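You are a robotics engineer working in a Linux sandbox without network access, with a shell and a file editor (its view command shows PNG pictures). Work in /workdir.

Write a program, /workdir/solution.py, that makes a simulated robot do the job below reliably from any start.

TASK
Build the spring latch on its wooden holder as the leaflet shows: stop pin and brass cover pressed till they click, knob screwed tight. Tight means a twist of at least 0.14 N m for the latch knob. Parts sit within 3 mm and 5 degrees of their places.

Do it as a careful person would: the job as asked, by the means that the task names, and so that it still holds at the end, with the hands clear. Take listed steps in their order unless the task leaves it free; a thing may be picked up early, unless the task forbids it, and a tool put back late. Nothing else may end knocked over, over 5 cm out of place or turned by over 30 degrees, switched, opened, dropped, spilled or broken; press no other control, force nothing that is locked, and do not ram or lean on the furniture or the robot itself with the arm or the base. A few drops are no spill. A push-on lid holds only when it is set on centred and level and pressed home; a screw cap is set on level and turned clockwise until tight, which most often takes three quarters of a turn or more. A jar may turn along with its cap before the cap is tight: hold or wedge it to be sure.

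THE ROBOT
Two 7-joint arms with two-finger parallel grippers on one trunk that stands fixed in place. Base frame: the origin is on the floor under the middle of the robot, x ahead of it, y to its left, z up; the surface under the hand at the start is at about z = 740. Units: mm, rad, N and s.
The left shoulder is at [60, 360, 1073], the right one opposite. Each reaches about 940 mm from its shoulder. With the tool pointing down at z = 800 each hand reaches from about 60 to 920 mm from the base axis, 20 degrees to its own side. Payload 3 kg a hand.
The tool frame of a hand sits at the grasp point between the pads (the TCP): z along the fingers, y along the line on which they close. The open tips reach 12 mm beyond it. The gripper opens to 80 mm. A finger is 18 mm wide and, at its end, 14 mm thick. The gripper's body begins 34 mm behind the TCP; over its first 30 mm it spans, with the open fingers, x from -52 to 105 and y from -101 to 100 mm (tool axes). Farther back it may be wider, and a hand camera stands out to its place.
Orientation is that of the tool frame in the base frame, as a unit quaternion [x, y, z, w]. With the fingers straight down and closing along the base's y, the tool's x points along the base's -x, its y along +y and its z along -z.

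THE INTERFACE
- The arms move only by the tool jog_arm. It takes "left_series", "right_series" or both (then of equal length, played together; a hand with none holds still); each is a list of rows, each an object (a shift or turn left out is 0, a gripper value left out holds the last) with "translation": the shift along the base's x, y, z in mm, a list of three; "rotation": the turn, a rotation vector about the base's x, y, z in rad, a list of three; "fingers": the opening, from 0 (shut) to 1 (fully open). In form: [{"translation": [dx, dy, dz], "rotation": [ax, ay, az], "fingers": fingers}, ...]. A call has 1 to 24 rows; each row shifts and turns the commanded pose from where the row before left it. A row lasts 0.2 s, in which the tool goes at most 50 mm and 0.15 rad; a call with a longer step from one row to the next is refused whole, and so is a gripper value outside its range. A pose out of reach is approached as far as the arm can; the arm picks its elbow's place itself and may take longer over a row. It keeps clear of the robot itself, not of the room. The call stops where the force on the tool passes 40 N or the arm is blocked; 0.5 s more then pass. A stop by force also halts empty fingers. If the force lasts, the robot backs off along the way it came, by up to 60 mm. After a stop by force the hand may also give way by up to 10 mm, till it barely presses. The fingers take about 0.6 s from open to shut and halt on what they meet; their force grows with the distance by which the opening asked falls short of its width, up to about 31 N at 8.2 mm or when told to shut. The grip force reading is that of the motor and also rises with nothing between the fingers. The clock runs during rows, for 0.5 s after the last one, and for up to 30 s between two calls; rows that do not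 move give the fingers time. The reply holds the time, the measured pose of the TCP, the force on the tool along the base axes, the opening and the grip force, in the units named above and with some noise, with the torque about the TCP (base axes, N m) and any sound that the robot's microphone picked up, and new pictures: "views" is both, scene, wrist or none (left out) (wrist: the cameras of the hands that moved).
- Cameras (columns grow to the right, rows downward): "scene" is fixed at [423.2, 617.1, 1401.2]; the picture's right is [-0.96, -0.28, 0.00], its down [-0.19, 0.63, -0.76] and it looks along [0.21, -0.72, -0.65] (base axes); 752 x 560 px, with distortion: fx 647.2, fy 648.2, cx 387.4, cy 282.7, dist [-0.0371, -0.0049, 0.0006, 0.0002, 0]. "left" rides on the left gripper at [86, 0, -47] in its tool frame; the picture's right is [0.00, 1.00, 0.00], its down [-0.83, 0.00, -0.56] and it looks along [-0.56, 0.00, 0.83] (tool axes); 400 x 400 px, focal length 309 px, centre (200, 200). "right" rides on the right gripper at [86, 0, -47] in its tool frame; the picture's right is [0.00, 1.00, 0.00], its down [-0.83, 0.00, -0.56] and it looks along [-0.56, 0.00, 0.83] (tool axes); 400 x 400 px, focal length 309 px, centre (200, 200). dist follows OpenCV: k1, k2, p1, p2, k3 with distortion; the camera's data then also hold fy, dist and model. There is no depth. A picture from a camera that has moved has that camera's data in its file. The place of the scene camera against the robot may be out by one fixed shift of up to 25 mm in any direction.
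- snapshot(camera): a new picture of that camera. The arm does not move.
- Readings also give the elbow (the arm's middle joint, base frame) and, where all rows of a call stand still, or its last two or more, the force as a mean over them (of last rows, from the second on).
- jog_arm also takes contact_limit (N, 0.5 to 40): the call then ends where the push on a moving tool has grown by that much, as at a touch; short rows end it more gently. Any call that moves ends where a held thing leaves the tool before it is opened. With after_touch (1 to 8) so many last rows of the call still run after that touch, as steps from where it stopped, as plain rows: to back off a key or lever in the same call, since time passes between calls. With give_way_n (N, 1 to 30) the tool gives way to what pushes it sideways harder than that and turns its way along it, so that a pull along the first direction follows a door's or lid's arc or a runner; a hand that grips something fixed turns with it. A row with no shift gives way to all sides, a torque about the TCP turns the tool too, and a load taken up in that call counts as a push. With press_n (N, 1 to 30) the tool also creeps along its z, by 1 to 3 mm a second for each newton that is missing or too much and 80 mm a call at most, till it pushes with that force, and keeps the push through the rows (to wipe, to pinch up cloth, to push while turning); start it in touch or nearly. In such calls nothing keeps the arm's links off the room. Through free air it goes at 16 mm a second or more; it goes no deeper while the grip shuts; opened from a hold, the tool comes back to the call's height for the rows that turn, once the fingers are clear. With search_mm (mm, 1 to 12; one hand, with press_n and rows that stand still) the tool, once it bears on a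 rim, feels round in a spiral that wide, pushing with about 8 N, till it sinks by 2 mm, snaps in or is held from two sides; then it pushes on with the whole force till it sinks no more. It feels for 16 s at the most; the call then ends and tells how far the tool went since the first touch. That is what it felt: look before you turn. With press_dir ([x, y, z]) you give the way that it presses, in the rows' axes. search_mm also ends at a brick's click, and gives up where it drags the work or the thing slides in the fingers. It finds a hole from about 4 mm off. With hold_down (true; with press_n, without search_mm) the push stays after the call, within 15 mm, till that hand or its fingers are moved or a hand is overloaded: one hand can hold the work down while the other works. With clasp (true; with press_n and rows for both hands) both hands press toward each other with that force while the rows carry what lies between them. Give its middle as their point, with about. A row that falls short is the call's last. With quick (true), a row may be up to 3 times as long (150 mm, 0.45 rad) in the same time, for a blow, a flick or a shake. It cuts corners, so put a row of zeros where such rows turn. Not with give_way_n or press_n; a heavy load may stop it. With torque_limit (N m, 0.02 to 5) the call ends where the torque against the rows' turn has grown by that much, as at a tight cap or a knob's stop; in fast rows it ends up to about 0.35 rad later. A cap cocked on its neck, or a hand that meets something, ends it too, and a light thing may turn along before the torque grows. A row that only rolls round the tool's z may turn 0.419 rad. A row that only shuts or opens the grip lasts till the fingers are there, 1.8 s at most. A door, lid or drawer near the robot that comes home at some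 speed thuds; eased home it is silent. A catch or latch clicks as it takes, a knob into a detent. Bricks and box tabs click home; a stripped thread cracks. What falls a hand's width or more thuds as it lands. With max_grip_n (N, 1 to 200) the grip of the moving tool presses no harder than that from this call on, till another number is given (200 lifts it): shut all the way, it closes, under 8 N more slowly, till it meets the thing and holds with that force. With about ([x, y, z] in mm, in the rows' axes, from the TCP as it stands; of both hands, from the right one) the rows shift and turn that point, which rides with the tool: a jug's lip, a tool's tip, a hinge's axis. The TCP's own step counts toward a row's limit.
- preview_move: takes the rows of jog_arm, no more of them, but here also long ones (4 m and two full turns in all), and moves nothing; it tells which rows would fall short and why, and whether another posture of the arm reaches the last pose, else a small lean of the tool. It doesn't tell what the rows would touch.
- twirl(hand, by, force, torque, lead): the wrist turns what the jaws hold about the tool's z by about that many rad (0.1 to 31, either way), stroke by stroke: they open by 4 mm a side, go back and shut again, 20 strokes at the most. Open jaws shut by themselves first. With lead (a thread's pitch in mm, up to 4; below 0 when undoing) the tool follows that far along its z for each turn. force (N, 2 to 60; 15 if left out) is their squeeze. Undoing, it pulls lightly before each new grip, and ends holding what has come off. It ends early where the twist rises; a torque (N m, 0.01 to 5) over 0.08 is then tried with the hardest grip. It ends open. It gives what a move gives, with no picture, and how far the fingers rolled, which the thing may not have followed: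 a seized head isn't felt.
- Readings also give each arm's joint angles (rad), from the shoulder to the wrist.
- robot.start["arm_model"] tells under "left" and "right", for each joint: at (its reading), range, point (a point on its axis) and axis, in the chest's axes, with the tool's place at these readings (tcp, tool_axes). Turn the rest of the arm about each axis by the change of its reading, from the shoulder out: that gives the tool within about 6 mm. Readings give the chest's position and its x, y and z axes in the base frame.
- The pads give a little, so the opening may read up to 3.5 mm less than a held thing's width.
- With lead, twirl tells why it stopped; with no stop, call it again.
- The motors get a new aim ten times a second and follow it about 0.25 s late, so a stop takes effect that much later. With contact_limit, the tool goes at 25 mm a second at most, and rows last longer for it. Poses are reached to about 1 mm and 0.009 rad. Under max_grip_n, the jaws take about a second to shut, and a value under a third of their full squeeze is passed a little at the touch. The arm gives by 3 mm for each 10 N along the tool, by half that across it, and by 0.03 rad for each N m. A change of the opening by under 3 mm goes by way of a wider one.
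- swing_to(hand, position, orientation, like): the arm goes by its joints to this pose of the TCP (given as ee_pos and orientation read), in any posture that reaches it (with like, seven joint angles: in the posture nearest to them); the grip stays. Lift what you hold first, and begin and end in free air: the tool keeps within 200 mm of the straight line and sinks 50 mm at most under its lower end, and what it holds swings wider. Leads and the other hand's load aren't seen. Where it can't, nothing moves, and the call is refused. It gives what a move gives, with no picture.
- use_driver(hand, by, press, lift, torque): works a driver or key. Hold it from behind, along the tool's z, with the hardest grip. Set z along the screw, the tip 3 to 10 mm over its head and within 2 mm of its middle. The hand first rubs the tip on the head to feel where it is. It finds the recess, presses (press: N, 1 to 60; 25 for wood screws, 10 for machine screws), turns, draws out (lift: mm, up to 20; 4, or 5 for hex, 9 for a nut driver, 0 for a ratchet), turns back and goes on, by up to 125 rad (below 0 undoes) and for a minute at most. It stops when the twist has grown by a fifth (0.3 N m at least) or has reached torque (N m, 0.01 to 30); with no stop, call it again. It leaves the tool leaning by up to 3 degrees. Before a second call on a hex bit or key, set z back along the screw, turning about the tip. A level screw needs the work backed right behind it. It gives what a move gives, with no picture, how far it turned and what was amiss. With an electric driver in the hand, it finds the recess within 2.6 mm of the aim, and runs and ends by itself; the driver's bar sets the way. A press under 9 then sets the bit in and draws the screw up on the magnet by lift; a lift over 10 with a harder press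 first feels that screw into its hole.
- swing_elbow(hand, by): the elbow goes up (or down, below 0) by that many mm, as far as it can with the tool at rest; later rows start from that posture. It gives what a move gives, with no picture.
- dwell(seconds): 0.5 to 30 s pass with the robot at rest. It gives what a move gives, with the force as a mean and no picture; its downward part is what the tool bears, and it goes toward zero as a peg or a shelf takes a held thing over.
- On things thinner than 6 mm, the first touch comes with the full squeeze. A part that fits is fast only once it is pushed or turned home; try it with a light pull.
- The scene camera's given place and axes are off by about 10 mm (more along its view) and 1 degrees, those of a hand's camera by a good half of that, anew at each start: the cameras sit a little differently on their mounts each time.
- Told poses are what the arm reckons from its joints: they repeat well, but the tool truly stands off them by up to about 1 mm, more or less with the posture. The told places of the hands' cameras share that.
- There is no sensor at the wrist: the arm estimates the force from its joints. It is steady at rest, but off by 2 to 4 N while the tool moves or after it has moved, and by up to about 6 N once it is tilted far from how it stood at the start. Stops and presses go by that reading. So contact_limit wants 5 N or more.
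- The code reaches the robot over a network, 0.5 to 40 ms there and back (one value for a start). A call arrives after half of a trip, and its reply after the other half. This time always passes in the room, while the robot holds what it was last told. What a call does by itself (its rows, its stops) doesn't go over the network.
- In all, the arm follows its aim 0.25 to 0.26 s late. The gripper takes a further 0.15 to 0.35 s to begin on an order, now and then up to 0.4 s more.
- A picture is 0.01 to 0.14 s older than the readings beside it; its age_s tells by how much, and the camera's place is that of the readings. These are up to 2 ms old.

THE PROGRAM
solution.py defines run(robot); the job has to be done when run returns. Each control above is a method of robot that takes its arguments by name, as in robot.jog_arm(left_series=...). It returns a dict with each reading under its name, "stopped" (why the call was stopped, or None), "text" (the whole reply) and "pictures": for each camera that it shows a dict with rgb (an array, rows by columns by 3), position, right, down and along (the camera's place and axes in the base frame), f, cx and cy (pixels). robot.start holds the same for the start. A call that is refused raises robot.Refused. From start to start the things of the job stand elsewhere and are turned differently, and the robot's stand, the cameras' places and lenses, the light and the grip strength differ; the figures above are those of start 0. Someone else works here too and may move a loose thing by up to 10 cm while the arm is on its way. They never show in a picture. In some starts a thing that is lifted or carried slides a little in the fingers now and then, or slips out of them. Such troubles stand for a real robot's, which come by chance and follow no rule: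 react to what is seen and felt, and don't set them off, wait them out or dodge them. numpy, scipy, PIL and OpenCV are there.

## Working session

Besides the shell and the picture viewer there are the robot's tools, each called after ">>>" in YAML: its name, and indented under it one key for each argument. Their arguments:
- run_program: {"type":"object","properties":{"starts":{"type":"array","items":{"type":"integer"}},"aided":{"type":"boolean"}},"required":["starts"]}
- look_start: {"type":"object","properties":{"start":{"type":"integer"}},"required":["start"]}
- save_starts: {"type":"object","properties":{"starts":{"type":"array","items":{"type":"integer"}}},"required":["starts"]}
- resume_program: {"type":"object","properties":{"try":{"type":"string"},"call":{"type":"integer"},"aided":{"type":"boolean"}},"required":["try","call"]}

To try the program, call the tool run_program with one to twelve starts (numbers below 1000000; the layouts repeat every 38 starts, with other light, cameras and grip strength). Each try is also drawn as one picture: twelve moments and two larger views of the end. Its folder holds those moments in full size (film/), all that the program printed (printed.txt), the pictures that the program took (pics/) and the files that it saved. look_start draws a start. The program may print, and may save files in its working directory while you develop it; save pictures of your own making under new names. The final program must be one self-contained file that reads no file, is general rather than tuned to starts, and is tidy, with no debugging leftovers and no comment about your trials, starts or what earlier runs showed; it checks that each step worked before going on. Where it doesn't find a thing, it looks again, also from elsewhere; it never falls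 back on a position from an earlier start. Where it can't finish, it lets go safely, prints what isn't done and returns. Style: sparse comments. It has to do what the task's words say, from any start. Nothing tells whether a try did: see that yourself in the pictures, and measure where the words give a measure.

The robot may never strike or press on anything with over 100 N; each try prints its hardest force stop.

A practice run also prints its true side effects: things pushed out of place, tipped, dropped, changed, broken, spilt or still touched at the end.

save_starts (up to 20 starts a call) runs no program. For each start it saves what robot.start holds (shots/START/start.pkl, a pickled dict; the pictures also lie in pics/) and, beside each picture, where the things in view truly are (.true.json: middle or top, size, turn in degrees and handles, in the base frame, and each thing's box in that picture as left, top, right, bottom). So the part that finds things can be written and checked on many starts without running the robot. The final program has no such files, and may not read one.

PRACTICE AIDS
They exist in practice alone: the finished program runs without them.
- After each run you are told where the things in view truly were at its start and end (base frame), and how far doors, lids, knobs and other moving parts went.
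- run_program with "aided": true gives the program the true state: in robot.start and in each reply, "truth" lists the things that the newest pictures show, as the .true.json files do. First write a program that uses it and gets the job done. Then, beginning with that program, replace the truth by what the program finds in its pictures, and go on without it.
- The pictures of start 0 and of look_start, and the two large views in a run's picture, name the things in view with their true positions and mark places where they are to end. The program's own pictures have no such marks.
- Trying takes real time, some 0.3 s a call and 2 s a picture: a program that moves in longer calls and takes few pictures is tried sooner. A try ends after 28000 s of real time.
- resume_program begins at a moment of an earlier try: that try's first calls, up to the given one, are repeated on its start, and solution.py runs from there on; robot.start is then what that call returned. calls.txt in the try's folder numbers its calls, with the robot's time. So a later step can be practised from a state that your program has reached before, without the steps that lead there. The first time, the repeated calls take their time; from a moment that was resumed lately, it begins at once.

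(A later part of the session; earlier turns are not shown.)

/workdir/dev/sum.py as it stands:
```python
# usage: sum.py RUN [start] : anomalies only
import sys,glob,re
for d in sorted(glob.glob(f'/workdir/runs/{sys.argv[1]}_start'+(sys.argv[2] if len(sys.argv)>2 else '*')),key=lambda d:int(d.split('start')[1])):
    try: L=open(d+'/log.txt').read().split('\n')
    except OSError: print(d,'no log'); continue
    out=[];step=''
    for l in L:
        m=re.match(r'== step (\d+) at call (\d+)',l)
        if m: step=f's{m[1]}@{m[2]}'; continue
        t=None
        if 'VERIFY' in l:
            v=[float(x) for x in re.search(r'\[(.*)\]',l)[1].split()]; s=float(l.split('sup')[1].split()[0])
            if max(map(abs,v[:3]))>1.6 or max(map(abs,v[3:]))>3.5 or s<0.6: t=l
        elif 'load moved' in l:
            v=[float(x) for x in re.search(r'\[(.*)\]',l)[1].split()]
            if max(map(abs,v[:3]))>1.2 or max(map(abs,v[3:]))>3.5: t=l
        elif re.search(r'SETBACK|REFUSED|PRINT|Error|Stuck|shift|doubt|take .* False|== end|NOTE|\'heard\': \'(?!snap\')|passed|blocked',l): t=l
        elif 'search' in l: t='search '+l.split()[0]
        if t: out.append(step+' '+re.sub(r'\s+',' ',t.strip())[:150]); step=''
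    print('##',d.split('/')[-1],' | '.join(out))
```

>>> run_program:
  starts: [23,26,29,30,32,33,34,35,36,37]

```text
start 23: the program ran to its end; ended at 737 s after 395 calls; force stops 0; side effects: none; picture: runs/047_start23/film.png
truly, at the start (base frame, mm): latch plate middle [786.0, 163.0, 749.0], turned 111.0 degrees; nylon guide middle [572.0, 147.0, 753.0], turned 135.0 degrees; nylon guide middle [692.0, 112.0, 753.0], turned 95.0 degrees; coil spring middle [589.0, 253.0, 751.0], turned 153.0 degrees; latch bar middle [782.0, 339.0, 746.0], turned -176.0 degrees; brass cover middle [589.0, 68.0, 754.0], turned 37.0 degrees; latch knob middle [720.0, -147.0, 760.0], turned 170.0 degrees; stop pin middle [514.0, -220.0, 750.0], turned -140.0 degrees; knob board middle [570.0, -165.0, 749.0], turned -90.0 degrees; nylon wheel middle [548.0, 400.0, 749.0], turned -90.0 degrees; rubber buffer middle [640.0, 399.0, 769.0], turned -90.0 degrees; rubber buffer middle [640.0, 451.0, 769.0], turned -90.0 degrees; nylon wheel middle [540.0, 495.0, 749.0], turned -90.0 degrees; axle washer middle [690.0, 399.0, 770.0], turned -90.0 degrees; axle washer middle [690.0, 451.0, 770.0], turned -90.0 degrees; brass bush middle [740.0, 399.0, 773.0], turned -90.0 degrees
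truly, at the end (base frame, mm): latch plate middle [705.0, 30.0, 769.0], turned -91.0 degrees; nylon guide middle [706.0, 72.0, 776.0], turned 89.0 degrees; nylon guide middle [704.0, -12.0, 776.0], turned 89.0 degrees; coil spring middle [705.0, 40.0, 776.0], turned 90.0 degrees; latch bar middle [705.0, 25.0, 775.0], turned -92.0 degrees; brass cover middle [705.0, 30.0, 777.0], turned -91.0 degrees; latch knob middle [704.0, 8.0, 796.0], turned 23.0 degrees; stop pin middle [707.0, 93.0, 785.0], turned -128.0 degrees; nylon wheel middle [548.0, 400.0, 749.0], turned -90.0 degrees; nylon wheel middle [540.0, 495.0, 749.0], turned -90.0 degrees; rubber buffer middle [640.0, 399.0, 769.0], turned -90.0 degrees; rubber buffer middle [640.0, 451.0, 769.0], turned -90.0 degrees; knob board middle [570.0, -165.0, 749.0], turned -90.0 degrees; axle washer middle [690.0, 399.0, 770.0], turned -90.0 degrees; axle washer middle [690.0, 451.0, 770.0], turned -90.0 degrees; axle board middle [715.0, 425.0, 756.0], turned -90.0 degrees

start 26: the program ran to its end; ended at 638 s after 345 calls; force stops 0; side effects: none; picture: runs/047_start26/film.png
truly, at the start (base frame, mm): latch plate middle [727.0, 26.0, 749.0], turned 68.0 degrees; nylon guide middle [581.0, 100.0, 753.0], turned 32.0 degrees; nylon guide middle [727.0, -195.0, 753.0], turned 133.0 degrees; coil spring middle [621.0, -166.0, 751.0], turned 85.0 degrees; latch bar middle [505.0, -149.0, 746.0], turned -98.0 degrees; brass cover middle [802.0, -298.0, 754.0], turned 92.0 degrees; latch knob middle [733.0, -328.0, 760.0], turned 52.0 degrees; stop pin middle [677.0, -229.0, 750.0], turned 9.0 degrees; nylon wheel middle [548.0, 250.0, 749.0], turned -90.0 degrees; rubber buffer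 middle [640.0, 249.0, 769.0], turned -90.0 degrees; knob board middle [570.0, -315.0, 749.0], turned -90.0 degrees; axle washer middle [690.0, 249.0, 770.0], turned -90.0 degrees; rubber buffer middle [640.0, 301.0, 769.0], turned -90.0 degrees; nylon wheel middle [540.0, 345.0, 749.0], turned -90.0 degrees; axle washer middle [690.0, 301.0, 770.0], turned -90.0 degrees; brass bush middle [740.0, 249.0, 773.0], turned -90.0 degrees
truly, at the end (base frame, mm): latch plate middle [705.0, -120.0, 769.0], turned -91.0 degrees; nylon guide middle [704.0, -162.0, 776.0], turned 89.0 degrees; nylon guide middle [705.0, -78.0, 776.0], turned -91.0 degrees; latch bar middle [705.0, -125.0, 775.0], turned -91.0 degrees; brass cover middle [705.0, -120.0, 777.0], turned -91.0 degrees; latch knob middle [704.0, -142.0, 796.0], turned -57.0 degrees; stop pin middle [705.0, -57.0, 785.0], turned -56.0 degrees; nylon wheel middle [540.0, 345.0, 749.0], turned -90.0 degrees; knob board middle [569.0, -315.0, 749.0], turned -90.0 degrees; nylon wheel middle [548.0, 250.0, 749.0], turned -90.0 degrees

start 29: the program ran to its end; ended at 798 s after 406 calls; force stops 0; side effects: none; picture: runs/047_start29/film.png
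truly, at the start (base frame, mm): latch plate middle [576.0, 98.0, 749.0], turned -50.0 degrees; nylon guide middle [666.0, 102.0, 753.0], turned 20.0 degrees; nylon guide middle [666.0, -66.0, 753.0], turned -30.0 degrees; coil spring middle [873.0, 206.0, 751.0], turned 6.0 degrees; latch bar middle [822.0, -151.0, 746.0], turned 83.0 degrees; brass cover middle [892.0, -153.0, 754.0], turned -91.0 degrees; latch knob middle [751.0, 98.0, 760.0], turned 3.0 degrees; stop pin middle [546.0, -184.0, 750.0], turned 28.0 degrees; rubber buffer middle [690.0, 399.0, 769.0], turned -90.0 degrees; nylon wheel middle [598.0, 400.0, 749.0], turned -90.0 degrees; rubber buffer middle [690.0, 451.0, 769.0], turned -90.0 degrees; axle washer middle [740.0, 399.0, 770.0], turned -90.0 degrees; axle washer middle [740.0, 451.0, 770.0], turned -90.0 degrees; knob board middle [620.0, -165.0, 749.0], turned -90.0 degrees; nylon wheel middle [590.0, 495.0, 749.0], turned -90.0 degrees; brass bush middle [790.0, 399.0, 773.0], turned -90.0 degrees
truly, at the end (base frame, mm): latch plate middle [755.0, 30.0, 769.0], turned -91.0 degrees; nylon guide middle [756.0, 72.0, 776.0], turned -91.0 degrees; coil spring middle [755.0, 41.0, 776.0], turned -91.0 degrees; latch bar middle [755.0, 25.0, 775.0], turned -92.0 degrees; brass cover middle [755.0, 30.0, 777.0], turned -91.0 degrees; latch knob middle [754.0, 8.0, 796.0], turned -113.0 degrees; stop pin middle [757.0, 93.0, 785.0], turned -1.0 degrees; knob board middle [620.0, -165.0, 749.0], turned -90.0 degrees; axle board middle [765.0, 425.0, 756.0], turned -90.0 degrees; brass bush middle [790.0, 399.0, 773.0], turned -90.0 degrees

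start 30: the program ran to its end; ended at 944 s after 523 calls; force stops 0; side effects: none; picture: runs/047_start30/film.png
truly, at the start (base frame, mm): latch plate middle [724.0, 327.0, 749.0], turned -137.0 degrees; nylon guide middle [733.0, 233.0, 753.0], turned 119.0 degrees; nylon guide middle [600.0, 228.0, 753.0], turned -136.0 degrees; coil spring middle [579.0, -5.0, 751.0], turned 68.0 degrees; latch bar middle [499.0, -117.0, 746.0], turned 83.0 degrees; brass cover middle [806.0, -27.0, 754.0], turned -23.0 degrees; latch knob middle [809.0, 56.0, 760.0], turned 10.0 degrees; stop pin middle [610.0, 140.0, 750.0], turned 106.0 degrees; nylon wheel middle [548.0, 450.0, 749.0], turned -90.0 degrees; rubber buffer middle [640.0, 449.0, 769.0], turned -90.0 degrees; knob board middle [570.0, -115.0, 749.0], turned -90.0 degrees; axle washer middle [690.0, 449.0, 770.0], turned -90.0 degrees; rubber buffer middle [640.0, 501.0, 769.0], turned -90.0 degrees; nylon wheel middle [540.0, 545.0, 749.0], turned -90.0 degrees; axle washer middle [690.0, 501.0, 770.0], turned -90.0 degrees; brass bush middle [740.0, 449.0, 773.0], turned -90.0 degrees
truly, at the end (base frame, mm): latch plate middle [705.0, 80.0, 769.0], turned -91.0 degrees; nylon guide middle [704.0, 38.0, 776.0], turned 89.0 degrees; coil spring middle [705.0, 90.0, 776.0], turned 89.0 degrees; latch bar middle [705.0, 75.0, 775.0], turned -92.0 degrees; brass cover middle [705.0, 80.0, 777.0], turned -91.0 degrees; latch knob middle [705.0, 58.0, 796.0], turned -174.0 degrees; stop pin middle [707.0, 143.0, 785.0], turned 61.0 degrees; knob board middle [571.0, -117.0, 749.0], turned -90.0 degrees

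start 32: the program ran to its end; ended at 814 s after 428 calls; force stops 0; side effects: none; picture: runs/047_start32/film.png
truly, at the start (base frame, mm): latch plate middle [709.0, 103.0, 749.0], turned -107.0 degrees; nylon guide middle [585.0, 198.0, 753.0], turned 178.0 degrees; nylon guide middle [823.0, -76.0, 753.0], turned 46.0 degrees; coil spring middle [534.0, 171.0, 751.0], turned 44.0 degrees; latch bar middle [545.0, -58.0, 746.0], turned 116.0 degrees; brass cover middle [676.0, -137.0, 754.0], turned 151.0 degrees; latch knob middle [606.0, 119.0, 760.0], turned -32.0 degrees; stop pin middle [726.0, -227.0, 750.0], turned 120.0 degrees; knob board middle [570.0, -215.0, 749.0], turned -90.0 degrees; rubber buffer middle [640.0, 349.0, 769.0], turned -90.0 degrees; nylon wheel middle [548.0, 350.0, 749.0], turned -90.0 degrees; axle washer middle [690.0, 349.0, 770.0], turned -90.0 degrees; rubber buffer middle [640.0, 401.0, 769.0], turned -90.0 degrees; brass bush middle [740.0, 349.0, 773.0], turned -90.0 degrees; axle washer middle [690.0, 401.0, 770.0], turned -90.0 degrees; axle board middle [715.0, 375.0, 756.0], turned -90.0 degrees
truly, at the end (base frame, mm): latch plate middle [705.0, -20.0, 769.0], turned -91.0 degrees; coil spring middle [705.0, -10.0, 776.0], turned 89.0 degrees; latch bar middle [705.0, -24.0, 775.0], turned -91.0 degrees; brass cover middle [705.0, -20.0, 777.0], turned -91.0 degrees; latch knob middle [704.0, -41.0, 796.0], turned -173.0 degrees; stop pin middle [706.0, 43.0, 785.0], turned 118.0 degrees; knob board middle [570.0, -215.0, 749.0], turned -90.0 degrees; axle board middle [715.0, 375.0, 756.0], turned -90.0 degrees; brass bush middle [740.0, 349.0, 773.0], turned -90.0 degrees;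 brass bush middle [740.0, 401.0, 773.0], turned -90.0 degrees; axle bolt middle [790.0, 349.0, 765.0], turned -70.0 degrees; axle bolt middle [790.0, 401.0, 765.0], turned -90.0 degrees

start 33: the program ran to its end; ended at 672 s after 353 calls; force stops 0; side effects: none; picture: runs/047_start33/film.png
truly, at the start (base frame, mm): latch plate middle [762.0, 163.0, 749.0], turned 38.0 degrees; nylon guide middle [589.0, 81.0, 753.0], turned -84.0 degrees; nylon guide middle [531.0, 119.0, 753.0], turned 68.0 degrees; coil spring middle [624.0, 244.0, 751.0], turned 113.0 degrees; latch bar middle [497.0, -74.0, 746.0], turned -107.0 degrees; brass cover middle [773.0, -147.0, 754.0], turned 69.0 degrees; latch knob middle [733.0, -39.0, 760.0], turned 162.0 degrees; stop pin middle [647.0, -60.0, 750.0], turned 112.0 degrees; rubber buffer middle [640.0, 399.0, 769.0], turned -90.0 degrees; nylon wheel middle [548.0, 400.0, 749.0], turned -90.0 degrees; rubber buffer middle [640.0, 451.0, 769.0], turned -90.0 degrees; axle washer middle [690.0, 399.0, 770.0], turned -90.0 degrees; axle washer middle [690.0, 451.0, 770.0], turned -90.0 degrees; nylon wheel middle [540.0, 495.0, 749.0], turned -90.0 degrees; brass bush middle [740.0, 399.0, 773.0], turned -90.0 degrees; knob board middle [570.0, -165.0, 749.0], turned -90.0 degrees
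truly, at the end (base frame, mm): latch plate middle [705.0, 30.0, 769.0], turned -91.0 degrees; nylon guide middle [706.0, 72.0, 776.0], turned 89.0 degrees; coil spring middle [705.0, 38.0, 776.0], turned 89.0 degrees; latch bar middle [704.0, 25.0, 775.0], turned -91.0 degrees; brass cover middle [705.0, 30.0, 777.0], turned -91.0 degrees; latch knob middle [704.0, 8.0, 796.0], turned -29.0 degrees; stop pin middle [706.0, 93.0, 785.0], turned 79.0 degrees; nylon wheel middle [548.0, 400.0, 749.0], turned -90.0 degrees; nylon wheel middle [540.0, 495.0, 749.0], turned -90.0 degrees; rubber buffer middle [640.0, 399.0, 769.0], turned -90.0 degrees; rubber buffer middle [640.0, 451.0, 769.0], turned -90.0 degrees; knob board middle [569.0, -165.0, 749.0], turned -91.0 degrees; axle washer middle [690.0, 399.0, 770.0], turned -90.0 degrees; axle washer middle [690.0, 451.0, 770.0], turned -90.0 degrees; axle board middle [715.0, 425.0, 756.0], turned -90.0 degrees; brass bush middle [740.0, 399.0, 773.0], turned -90.0 degrees

start 34: the program ran to its end; ended at 731 s after 372 calls; force stops 0; side effects: none; picture: runs/047_start34/film.png
truly, at the start (base frame, mm): latch plate middle [607.0, 65.0, 749.0], turned -120.0 degrees; nylon guide middle [659.0, 163.0, 753.0], turned -95.0 degrees; nylon guide middle [526.0, 315.0, 753.0], turned -164.0 degrees; coil spring middle [656.0, 221.0, 751.0], turned 35.0 degrees; latch bar middle [757.0, 242.0, 746.0], turned 99.0 degrees; brass cover middle [842.0, 134.0, 754.0], turned 132.0 degrees; latch knob middle [788.0, -47.0, 760.0], turned -167.0 degrees; stop pin middle [712.0, -100.0, 750.0], turned -139.0 degrees; nylon wheel middle [598.0, 400.0, 749.0], turned -90.0 degrees; rubber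 buffer middle [690.0, 399.0, 769.0], turned -90.0 degrees; knob board middle [620.0, -165.0, 749.0], turned -90.0 degrees; nylon wheel middle [590.0, 495.0, 749.0], turned -90.0 degrees; rubber buffer middle [690.0, 451.0, 769.0], turned -90.0 degrees; axle washer middle [740.0, 399.0, 770.0], turned -90.0 degrees; axle washer middle [740.0, 451.0, 770.0], turned -90.0 degrees; brass bush middle [790.0, 399.0, 773.0], turned -90.0 degrees
truly, at the end (base frame, mm): latch plate middle [755.0, 30.0, 769.0], turned -91.0 degrees; nylon guide middle [756.0, 72.0, 776.0], turned -91.0 degrees; coil spring middle [755.0, 39.0, 776.0], turned -91.0 degrees; latch bar middle [755.0, 25.0, 775.0], turned -92.0 degrees; brass cover middle [755.0, 30.0, 777.0], turned -91.0 degrees; latch knob middle [754.0, 8.0, 796.0], turned -6.0 degrees; stop pin middle [757.0, 93.0, 785.0], turned 175.0 degrees; nylon wheel middle [598.0, 400.0, 749.0], turned -90.0 degrees; nylon wheel middle [590.0, 495.0, 749.0], turned -90.0 degrees; rubber buffer middle [690.0, 399.0, 769.0], turned -90.0 degrees; rubber buffer middle [690.0, 451.0, 769.0], turned -90.0 degrees; knob board middle [620.0, -164.0, 749.0], turned -90.0 degrees; axle washer middle [740.0, 399.0, 770.0], turned -90.0 degrees; axle washer middle [740.0, 451.0, 770.0], turned -90.0 degrees; axle board middle [765.0, 425.0, 756.0], turned -90.0 degrees; brass bush middle [790.0, 399.0, 773.0], turned -90.0 degrees

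start 35: the program ran to its end; ended at 1712 s after 1155 calls; force stops 2, the hardest at 40 N; side effects: none; picture: runs/047_start35/film.png
truly, at the start (base frame, mm): latch plate middle [698.0, 279.0, 749.0], turned 92.0 degrees; nylon guide middle [495.0, 160.0, 753.0], turned 96.0 degrees; nylon guide middle [793.0, -83.0, 753.0], turned -77.0 degrees; coil spring middle [796.0, 184.0, 751.0], turned -123.0 degrees; latch bar middle [646.0, -57.0, 746.0], turned -6.0 degrees; brass cover middle [830.0, -141.0, 754.0], turned 3.0 degrees; latch knob middle [682.0, 124.0, 760.0], turned -82.0 degrees; stop pin middle [508.0, -227.0, 750.0], turned 82.0 degrees; rubber buffer middle [640.0, 399.0, 769.0], turned -90.0 degrees; axle washer middle [690.0, 399.0, 770.0], turned -90.0 degrees; nylon wheel middle [548.0, 400.0, 749.0], turned -90.0 degrees; brass bush middle [740.0, 399.0, 773.0], turned -90.0 degrees; rubber buffer middle [640.0, 451.0, 769.0], turned -90.0 degrees; axle washer middle [690.0, 451.0, 770.0], turned -90.0 degrees; knob board middle [570.0, -165.0, 749.0], turned -90.0 degrees; axle board middle [715.0, 425.0, 756.0], turned -90.0 degrees
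truly, at the end (base frame, mm): latch plate middle [705.0, 31.0, 769.0], turned -90.0 degrees; nylon guide middle [705.0, 61.0, 791.0], turned 91.0 degrees; nylon guide middle [705.0, -12.0, 776.0], turned -90.0 degrees; coil spring middle [705.0, 20.0, 781.0], turned 90.0 degrees; latch bar middle [705.0, 10.0, 781.0], turned 90.0 degrees; brass cover middle [830.0, -141.0, 754.0], turned 3.0 degrees; latch knob middle [682.0, 124.0, 760.0], turned -82.0 degrees; stop pin middle [705.0, 142.0, 747.0], turned -180.0 degrees; nylon wheel middle [548.0, 400.0, 749.0], turned -90.0 degrees; nylon wheel middle [540.0, 495.0, 749.0], turned -90.0 degrees; rubber buffer middle [640.0, 399.0, 769.0], turned -90.0 degrees; rubber buffer middle [640.0, 451.0, 769.0], turned -90.0 degrees; knob board middle [570.0, -165.0, 749.0], turned -90.0 degrees; axle washer middle [690.0, 399.0, 770.0], turned -90.0 degrees; axle washer middle [690.0, 451.0, 770.0], turned -90.0 degrees; axle board middle [715.0, 425.0, 756.0], turned -90.0 degrees
Stopped: the stop pin didn't click. Not done: stop pin, cover, knob.

start 36: the program ran to its end; ended at 645 s after 345 calls; force stops 0; side effects: none; picture: runs/047_start36/film.png
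truly, at the start (base frame, mm): latch plate middle [600.0, 190.0, 749.0], turned -22.0 degrees; nylon guide middle [831.0, 60.0, 753.0], turned 130.0 degrees; nylon guide middle [499.0, 125.0, 753.0], turned -90.0 degrees; coil spring middle [479.0, 3.0, 751.0], turned 52.0 degrees; latch bar middle [592.0, 33.0, 746.0], turned 142.0 degrees; brass cover middle [718.0, -196.0, 754.0], turned 43.0 degrees; latch knob middle [564.0, -113.0, 760.0], turned 32.0 degrees; stop pin middle [505.0, -142.0, 750.0], turned 6.0 degrees; knob board middle [570.0, -265.0, 749.0], turned -90.0 degrees; nylon wheel middle [548.0, 300.0, 749.0], turned -90.0 degrees; rubber buffer middle [640.0, 299.0, 769.0], turned -90.0 degrees; rubber buffer middle [640.0, 351.0, 769.0], turned -90.0 degrees; axle washer middle [690.0, 299.0, 770.0], turned -90.0 degrees; nylon wheel middle [540.0, 395.0, 749.0], turned -90.0 degrees; axle washer middle [690.0, 351.0, 770.0], turned -90.0 degrees; brass bush middle [740.0, 299.0, 773.0], turned -90.0 degrees
truly, at the end (base frame, mm): latch plate middle [705.0, -70.0, 769.0], turned -91.0 degrees; nylon guide middle [704.0, -112.0, 776.0], turned 89.0 degrees; nylon guide middle [706.0, -28.0, 776.0], turned -91.0 degrees; coil spring middle [705.0, -60.0, 776.0], turned 89.0 degrees; latch bar middle [705.0, -75.0, 775.0], turned -92.0 degrees; brass cover middle [705.0, -70.0, 777.0], turned -91.0 degrees; latch knob middle [704.0, -92.0, 796.0], turned -110.0 degrees; stop pin middle [707.0, -7.0, 785.0], turned -12.0 degrees; knob board middle [570.0, -265.0, 749.0], turned -90.0 degrees; axle board middle [715.0, 325.0, 756.0], turned -90.0 degrees; brass bush middle [740.0, 299.0, 773.0], turned -90.0 degrees; axle bolt middle [790.0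, 351.0, 765.0], turned -90.0 degrees; axle bolt middle [790.0, 299.0, 765.0], turned -70.0 degrees

start 37: the program ran to its end; ended at 759 s after 395 calls; force stops 0; side effects: none; picture: runs/047_start37/film.png
truly, at the start (base frame, mm): latch plate middle [750.0, 119.0, 749.0], turned 107.0 degrees; nylon guide middle [577.0, 14.0, 753.0], turned 97.0 degrees; nylon guide middle [716.0, -213.0, 753.0], turned -166.0 degrees; coil spring middle [877.0, -24.0, 751.0], turned -66.0 degrees; latch bar middle [725.0, 27.0, 746.0], turned 176.0 degrees; brass cover middle [835.0, -162.0, 754.0], turned 83.0 degrees; latch knob middle [695.0, -162.0, 760.0], turned -109.0 degrees; stop pin middle [673.0, -316.0, 750.0], turned -73.0 degrees; knob board middle [620.0, -265.0, 749.0], turned -90.0 degrees; nylon wheel middle [598.0, 300.0, 749.0], turned -90.0 degrees; rubber buffer middle [690.0, 299.0, 769.0], turned -90.0 degrees; rubber buffer middle [690.0, 351.0, 769.0], turned -90.0 degrees; nylon wheel middle [590.0, 395.0, 749.0], turned -90.0 degrees; axle washer middle [740.0, 299.0, 770.0], turned -90.0 degrees; axle washer middle [740.0, 351.0, 770.0], turned -90.0 degrees; brass bush middle [790.0, 299.0, 773.0], turned -90.0 degrees
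truly, at the end (base frame, mm): latch plate middle [755.0, -70.0, 769.0], turned -91.0 degrees; nylon guide middle [756.0, -28.0, 776.0], turned 89.0 degrees; nylon guide middle [754.0, -112.0, 776.0], turned -91.0 degrees; coil spring middle [755.0, -59.0, 776.0], turned -91.0 degrees; latch bar middle [755.0, -75.0, 775.0], turned -92.0 degrees; brass cover middle [755.0, -70.0, 777.0], turned -91.0 degrees; latch knob middle [754.0, -92.0, 796.0], turned 108.0 degrees; stop pin middle [757.0, -7.0, 785.0], turned -78.0 degrees; knob board middle [620.0, -265.0, 749.0], turned -90.0 degrees
```

```bash
cd /workdir; wc -l src/*.py; python dev/sum.py 047 | head -60
```

```text
  177 src/a_geom.py
  160 src/b_parts.py
  461 src/c_vision.py
  189 src/d_arm.py
  184 src/e_plan.py
  174 src/f_job.py
  540 src/g_job.py
 1885 total
## 047_start23 s1@19 v17 load moved [ 0. 0.1 5.6 0.1 1. -0. ] rate 0.78 | s2@47 v23 load moved [ 0.6 0. 2.1 0. -0.1 -0.2] rate 0.71 |  VERIFY v25 guide [-1.1 0. 1.8 0.1 -0.1 0.1] sup 0.88 507 | s4@98 SETBACK #115 the spring slipped out of the fingers | s5@158 shift knob True [ 570.3 -190.8 772.1] |  shift bar True [608. 212.3 746. ] |  take bar False moved [0. 0. 0. 0.] rates [0.01] | s8@337 == end call 395 clock 736.7 cpu 69
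## 047_start26 s1@19 SETBACK #36 the plate slipped out of the fingers | s2@66 search #90 | s3@93 VERIFY v37 guide [ 0.1 -0.4 1.8 -0.3 -0.3 0.2] sup 0.77 480 | s4@115 VERIFY v43 spring [-0.6 -0.5 1.7 -0.9 1.1 0. ] sup 0.75 355 | s5@153 shift knob True [ 569.7 -341.2 772.1] | s7@260 v69 load moved [ 1.5 -0. 8.2 -0. -2.7 0.2] rate 0.50 |  v70 load moved [-5. 0.1 2.3 -0.1 2.7 -0.1] rate 0.61 | s8@285 == end call 345 clock 637.6 cpu 66
## 047_start29 s1@19 shift knob True [ 620.1 -191. 772. ] | s3@104 v39 load moved [-0.2 0. 3.8 0.1 0.3 -0.2] rate 0.74 | s4@127 take spring False moved [ 1. -0.7 0. 3.2] rates [0.63, 0.35] | s5@177 shift bar True [594.9 -11.1 746. ] | s7@274 shift cover False [ 891.6 -153.2 754. ] |  NOTE tug cover True [-64.3 22.7 3.4] | s8@339 == end call 406 clock 798.2 cpu 80
## 047_start30 s1@18 take plate False moved [-0. -0. 0. 0.] rates [-0.01] | s2@57 search #81 |  VERIFY v29 guide [ 0.2 -0.2 0.8 0.2 -3.9 0.3] sup 0.56 476 | s5@136 shift bar True [554. 12.6 746. ] | s8@272 SETBACK #296 the knob slipped out of the fingers | s8@298 shift knob True [564. 2.6 751.1] |  shift knob True [ 570.8 -140.7 772.1] |  SETBACK #371 the knob slipped out of the fingers | s8@373 shift knob True [564. 2.6 753.8] |  shift knob True [ 571.4 -142.4 772.1] |  v127 load moved [ 0.8 -0.1 1.6 0.1 -0.4 -0. ] rate 0.73 |  == end call 523 clock 944.0 cpu 97
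## 047_start32 s3@69 SETBACK #84 the guide slipped out of the fingers | s3@86 shift guide True [566.6 45.7 746. ] |  shift guide True [566.6 45.7 753.8] |  search #169 |  search #182 |  VERIFY v52 guide [ 1. 0.6 0.8 0.2 -3.7 -0.1] sup 0.59 560 | s4@185 v57 load moved [-1.4 -0.1 -0.4 -0. -2.9 0.3] rate 0.39 | s5@212 shift cover True [696.6 165.7 754. ] | s6@273 shift stop pin True [566.6 -4.3 750. ] | s8@371 == end call 428 clock 814.3 cpu 76
## 047_start33 s1@19 shift knob True [ 569.8 -191. 772.1] | s5@166 shift bar True [549.8 -5.3 746. ] | s8@297 == end call 353 clock 671.7 cpu 69
## 047_start34 s2@43 search #62 | s5@125 shift knob True [ 620.3 -191.2 772. ] |  shift bar True [597.2 15. 746. ] | s7@250 shift cover True [597.2 5. 754. ] | s8@305 == end call 372 clock 730.8 cpu 66
## 047_start35 s2@47 search #71 |  search #80 | s3@83 search #107 |  search #115 | s5@151 VERIFY v47 bar [ 0.6 0.4 -0.3 2. 0.6 -0.3] sup 0.58 279 | s6@179 SETBACK #263 the stop pin didn't click | s6@273 v70 load moved [ 1.3 0. -0.9 -0. -7.1 0. ] rate 0.95 |  SETBACK #357 the stop pin didn't click | s6@367 #418 jog_a l {} [-62.9 0. 34.5] F [0.4 0.2 2.5] w 12.6 the force on the tool passed |  SETBACK #418 the left arm was stopped on its way | s6@427 SETBACK #510 the stop pin didn't click | s6@520 SETBACK #603 the stop pin didn't click | s6@613 SETBACK #700 the stop pin didn't click | s6@710 v141 load moved [ 1.3 0. -0.9 0. -7.3 -0. ] rate 0.84 |  #770 jog_a l {} [-62.1 0.2 32.5] F [ 1.2 -0.1 1.6] w 12.6 the force on the tool passed |  SETBACK #770 the left arm was stopped on its way | s6@779 SETBACK #869 the stop pin didn't click | s6@879 v169 load moved [ -6.4 -0.4 -0.2 -0.1 -13.8 -0.1] rate 0.75 |  v170 load moved [ -6.2 0.2 7.5 0. -11.4 0. ] rate 0.81 |  search #967 |  SETBACK #969 the stop pin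 didn't click | s6@987 v193 load moved [ 0.5 -0.1 0.1 -0. -4.1 0.1] rate 0.81 |  shift stop pin True [ 569.8 -165. 768. ] |  v203 load moved [ -2.6 -0. 1.2 0.1 -16.8 0.1] rate 0.83 |  v204 load moved [ 7.8 -0. -2.4 0.1 -14.5 0.1] rate 0.92 |  search #1109 |  search #1132 |  SETBACK #1134 the stop pin didn't click |  PRINT Stopped: the stop pin didn't click. Not done: stop pin, cover, knob. |  == end call 1155 clock 1712.4 cpu 99
## 047_start36 s2@45 search #70 | s3@73 search #99 |  search #111 | s4@114 VERIFY v39 spring [-0.7 -0.3 1.9 -0.5 0.7 -1.1] sup 0.75 412 | s5@152 shift cover True [534.5 -25.7 754. ] | s8@289 == end call 345 clock 644.6 cpu 61
## 047_start37 s3@67 search #91 | s4@94 shift spring False [876.3 -22. 751. ] |  NOTE tug spring False [0. 0. 0.] |  shift spring False [876.3 -22. 751. ] |  NOTE tug spring False [0. 0. 0.] |  shift cover True [703.2 117. 754. ] |  shift spring False [876.3 -22. 751. ] |  NOTE tug spring True [ 4.2 -25.1 0.1] |  shift spring True [623.2 -23. 751. ] | s6@235 shift stop pin True [623.2 -23. 750. ] | s8@334 == end call 395 clock 759.2 cpu 72
```

```bash
cd /workdir; cat dev/lg.sh; dev/lg.sh 047_start35 5 80 | cut -c1-220
```

```text
#!/bin/bash
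# lg.sh RUNDIR STEP [n] [jog]
F='holder moved|load moved \[[-0. ]*\]'; [ -z "$4" ] && F="$F|#[0-9]+ (jog|twirl)"
awk "/== step $2/,0" /workdir/runs/$1/log.txt | grep -vE "$F" | sed -E "s/  */ /g; s/array|np.float64|jog_a|[()',]//g; s/\[ /[/g; s/skew \[0. 0. 0.\]//; s/the force on the tool changed/STOP/; s/-0\. /0. /g" | cut -c1-175 | head -${3:-30}
== step 5 at call 151 clock 275.1 [-0.1 0.9 0.5] [0. -0.4 0. ]
 plan bar [684.9 -60.9 746. ] tilt 0 2.6 right lean [0. 0.] [0.1 0. ] yaw -6 90 open 23.8  at [60.  0.  7.5] to [704.8 -34.8 781.5]
 take bar True moved [4.4 0.1 0. 0.1] rates [0.66 0.62]
 hover leave [193.2 0. 42.3]
 VERIFY v47 bar [0.6 0.4 -0.3 2. 0.6 -0.3] sup 0.58 279
 cpu 0
== step 6 at call 179 clock 315.3 [-0.6 -0.5 0.6] [0.2 0.9 0.4]
 plan stop pin [508.2 -227.3 750. ] tilt 0 2.6 left lean [0. -0.] [0.1 0. ] yaw -75 -90 open 25.5  at [0.  0.  20.5] to [705.6 94.5 795. ]
 take stop pin True moved [-0.1 -0.2 0. -0.8] rates [0.97 0.97]
 v53 load moved [0.1 0.1 -0.1 0. 0.2 0. ] rate 0.70
 v54 load moved [0.1 -0.1 0. 0. 0.1 0. ] rate 0.69
 hover leave [-63.4 0.3 53.9]
 hover leave [-63.4 0.3 53.9]
 hover leave [-63.4 0.3 53.9]
 SETBACK #263 the stop pin didnt click
 v59 load moved [0.4 0.1 -0.4 0. -3.3 0. ] rate 0.52
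== step 6 at call 273 clock 433.3 [0.5 1.1 0.6] [-0.2 -0.5 0.2]
 stock stop pin:[509 -227 750]
 inspect stop pin True [508.7 -227.9 750. ] tilt 0 v62 tip 0 res [0.99 509 -228 750]
 plan stop pin [508.7 -227.9 750. ] tilt 0 2.6 left lean [0. 0.] [0.1 0. ] yaw -73 -90 open 25.5  at [0.  0.  20.5] to [705.1 93.9 795.1]
 take stop pin True moved [-0.1 -0.4 0. -0.3] rates [0.97 0.96]
 hover leave [-64. 0.4 54.6]
 v70 load moved [1.3 0. -0.9 0. -7.1 0. ] rate 0.95
 hover leave [-62.8 0.4 53.5]
 hover leave [-62.8 0.4 53.5]
 SETBACK #357 the stop pin didnt click
== step 6 at call 367 clock 561.5 [0.5 1.2 0.7] [0.2 -0.5 -0.2]
 stock stop pin:[509 -228 750]
 inspect stop pin True [508.6 -228. 750. ] tilt 0 v77 tip 0 res [1.0 509 -228 750]
 plan stop pin [508.6 -228. 750. ] tilt 0 2.6 left lean [0. 0.] [0.1 0. ] yaw -71 -90 open 25.5  at [0.  0.  20.5] to [705.1 93.8 794.7]
 take stop pin True moved [0. -0.4 0. 1.2] rates [0.98 0.98]
 hover leave [-63.7 0.4 54.4]
 SETBACK #418 the left arm was stopped on its way
== step 6 at call 427 clock 652.8 [0.5 1.1 0.7] [0.6 -0.6 -0.6]
 stock stop pin:[509 -228 750]
 inspect stop pin True [508.9 -227.9 750. ] tilt 0 v88 tip 0 res [1.02 509 -228 750]
 plan stop pin [508.9 -227.9 750. ] tilt 0 2.6 left lean [0. 0.] [0.1 0. ] yaw -80 -90 open 25.5  at [0.  0.  20.5] to [705.1 93.6 795. ]
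 take stop pin True moved [0.2 -0.2 0. 0.8] rates [0.97 0.97]
 hover leave [-63.9 0.5 54. ]
 hover leave [-63.9 0.5 54. ]
 v98 load moved [0.7 0. -0.4 0. -2.5 0. ] rate 0.80
 hover leave [-63.2 0.4 53.6]
 SETBACK #510 the stop pin didnt click
== step 6 at call 520 clock 779.4 [0.5 1.1 0.6] [0.9 -0.7 -0.9]
 stock stop pin:[508 -229 750]
 inspect stop pin True [508.2 -228.6 750. ] tilt 0 v103 tip 0 res [0.99 508 -229 750]
 plan stop pin [508.2 -228.6 750. ] tilt 0 2.6 left lean [0. 0.] [0.1 0. ] yaw -69 -90 open 25.5  at [0.  0.  20.5] to [705.2 93.8 794.9]
 take stop pin True moved [-0.1 -0.2 0. 0.8] rates [0.98 0.97]
 v109 load moved [0.1 0.1 0. 0.1 0.4 0. ] rate 0.74
 hover leave [-63.5 0.3 54.7]
 v111 load moved [0.3 -0.1 -0.3 0. -2.5 0. ] rate 0.75
 hover leave [-63.1 0.4 54.4]
 hover leave [-63.1 0.4 54.4]
 SETBACK #603 the stop pin didnt click
== step 6 at call 613 clock 906.4 [0.6 1.1 0.5] [1. -0.8 -1. ]
 stock stop pin:[508 -229 750]
 inspect stop pin True [508.5 -229.2 750. ] tilt 0 v118 tip 0 res [1.0 509 -229 750]
 plan stop pin [508.5 -229.2 750. ] tilt 0 2.6 left lean [0. 0.] [0.1 0. ] yaw -70 -90 open 25.5  at [0.  0.  20.5] to [705.1 93.8 794.8]
 take stop pin True moved [-0.2 -0.2 0. 0.3] rates [0.97 0.98]
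 v125 load moved [0. 0. 0.1 -0.1 0.9 0. ] rate 0.80
 hover leave [-64.2 0.3 54.1]
 v126 load moved [0.4 0. -0.5 0. -1.5 0. ] rate 0.82
 v127 load moved [0.1 0. -0.2 0. -1. 0. ] rate 0.90
 hover leave [-63.7 0.3 53.4]
 v128 load moved [-0.1 0. 0.2 0. 0.6 0. ] rate 0.83
 hover leave [-63.8 0.3 53.5]
 SETBACK #700 the stop pin didnt click
== step 6 at call 710 clock 1037.6 [0.6 1.1 0.5] [1. -0.8 -1. ]
 stock stop pin:[508 -230 750]
 inspect stop pin True [508.2 -229.8 750. ] tilt 0 v133 tip 0 res [0.94 508 -230 750]
 plan stop pin [508.2 -229.8 750. ] tilt 0 2.6 left lean [0. 0.] [0.1 0. ] yaw -76 -90 open 25.5  at [0.  0.  20.5] to [704.9 93.8 795. ]
 take stop pin True moved [-0.2 -0.4 0. 0.2] rates [0.97 0.97]
 hover leave [-63.9 0.4 54.9]
 v141 load moved [1.3 0. -0.9 0. -7.3 0. ] rate 0.84
 hover leave [-62.7 0.4 53.9]
 SETBACK #770 the left arm was stopped on its way
 v143 load moved [0.1 0.1 -0.2 0. -1.3 0. ] rate 0.87
== step 6 at call 779 clock 1139.5 [0.6 1.1 0.5] [1. -0.8 -1. ]
 stock stop pin:[508 -230 750]
 inspect stop pin True [508.3 -230.1 750. ] tilt 0 v146 tip 0 res [0.98 508 -230 750]
```

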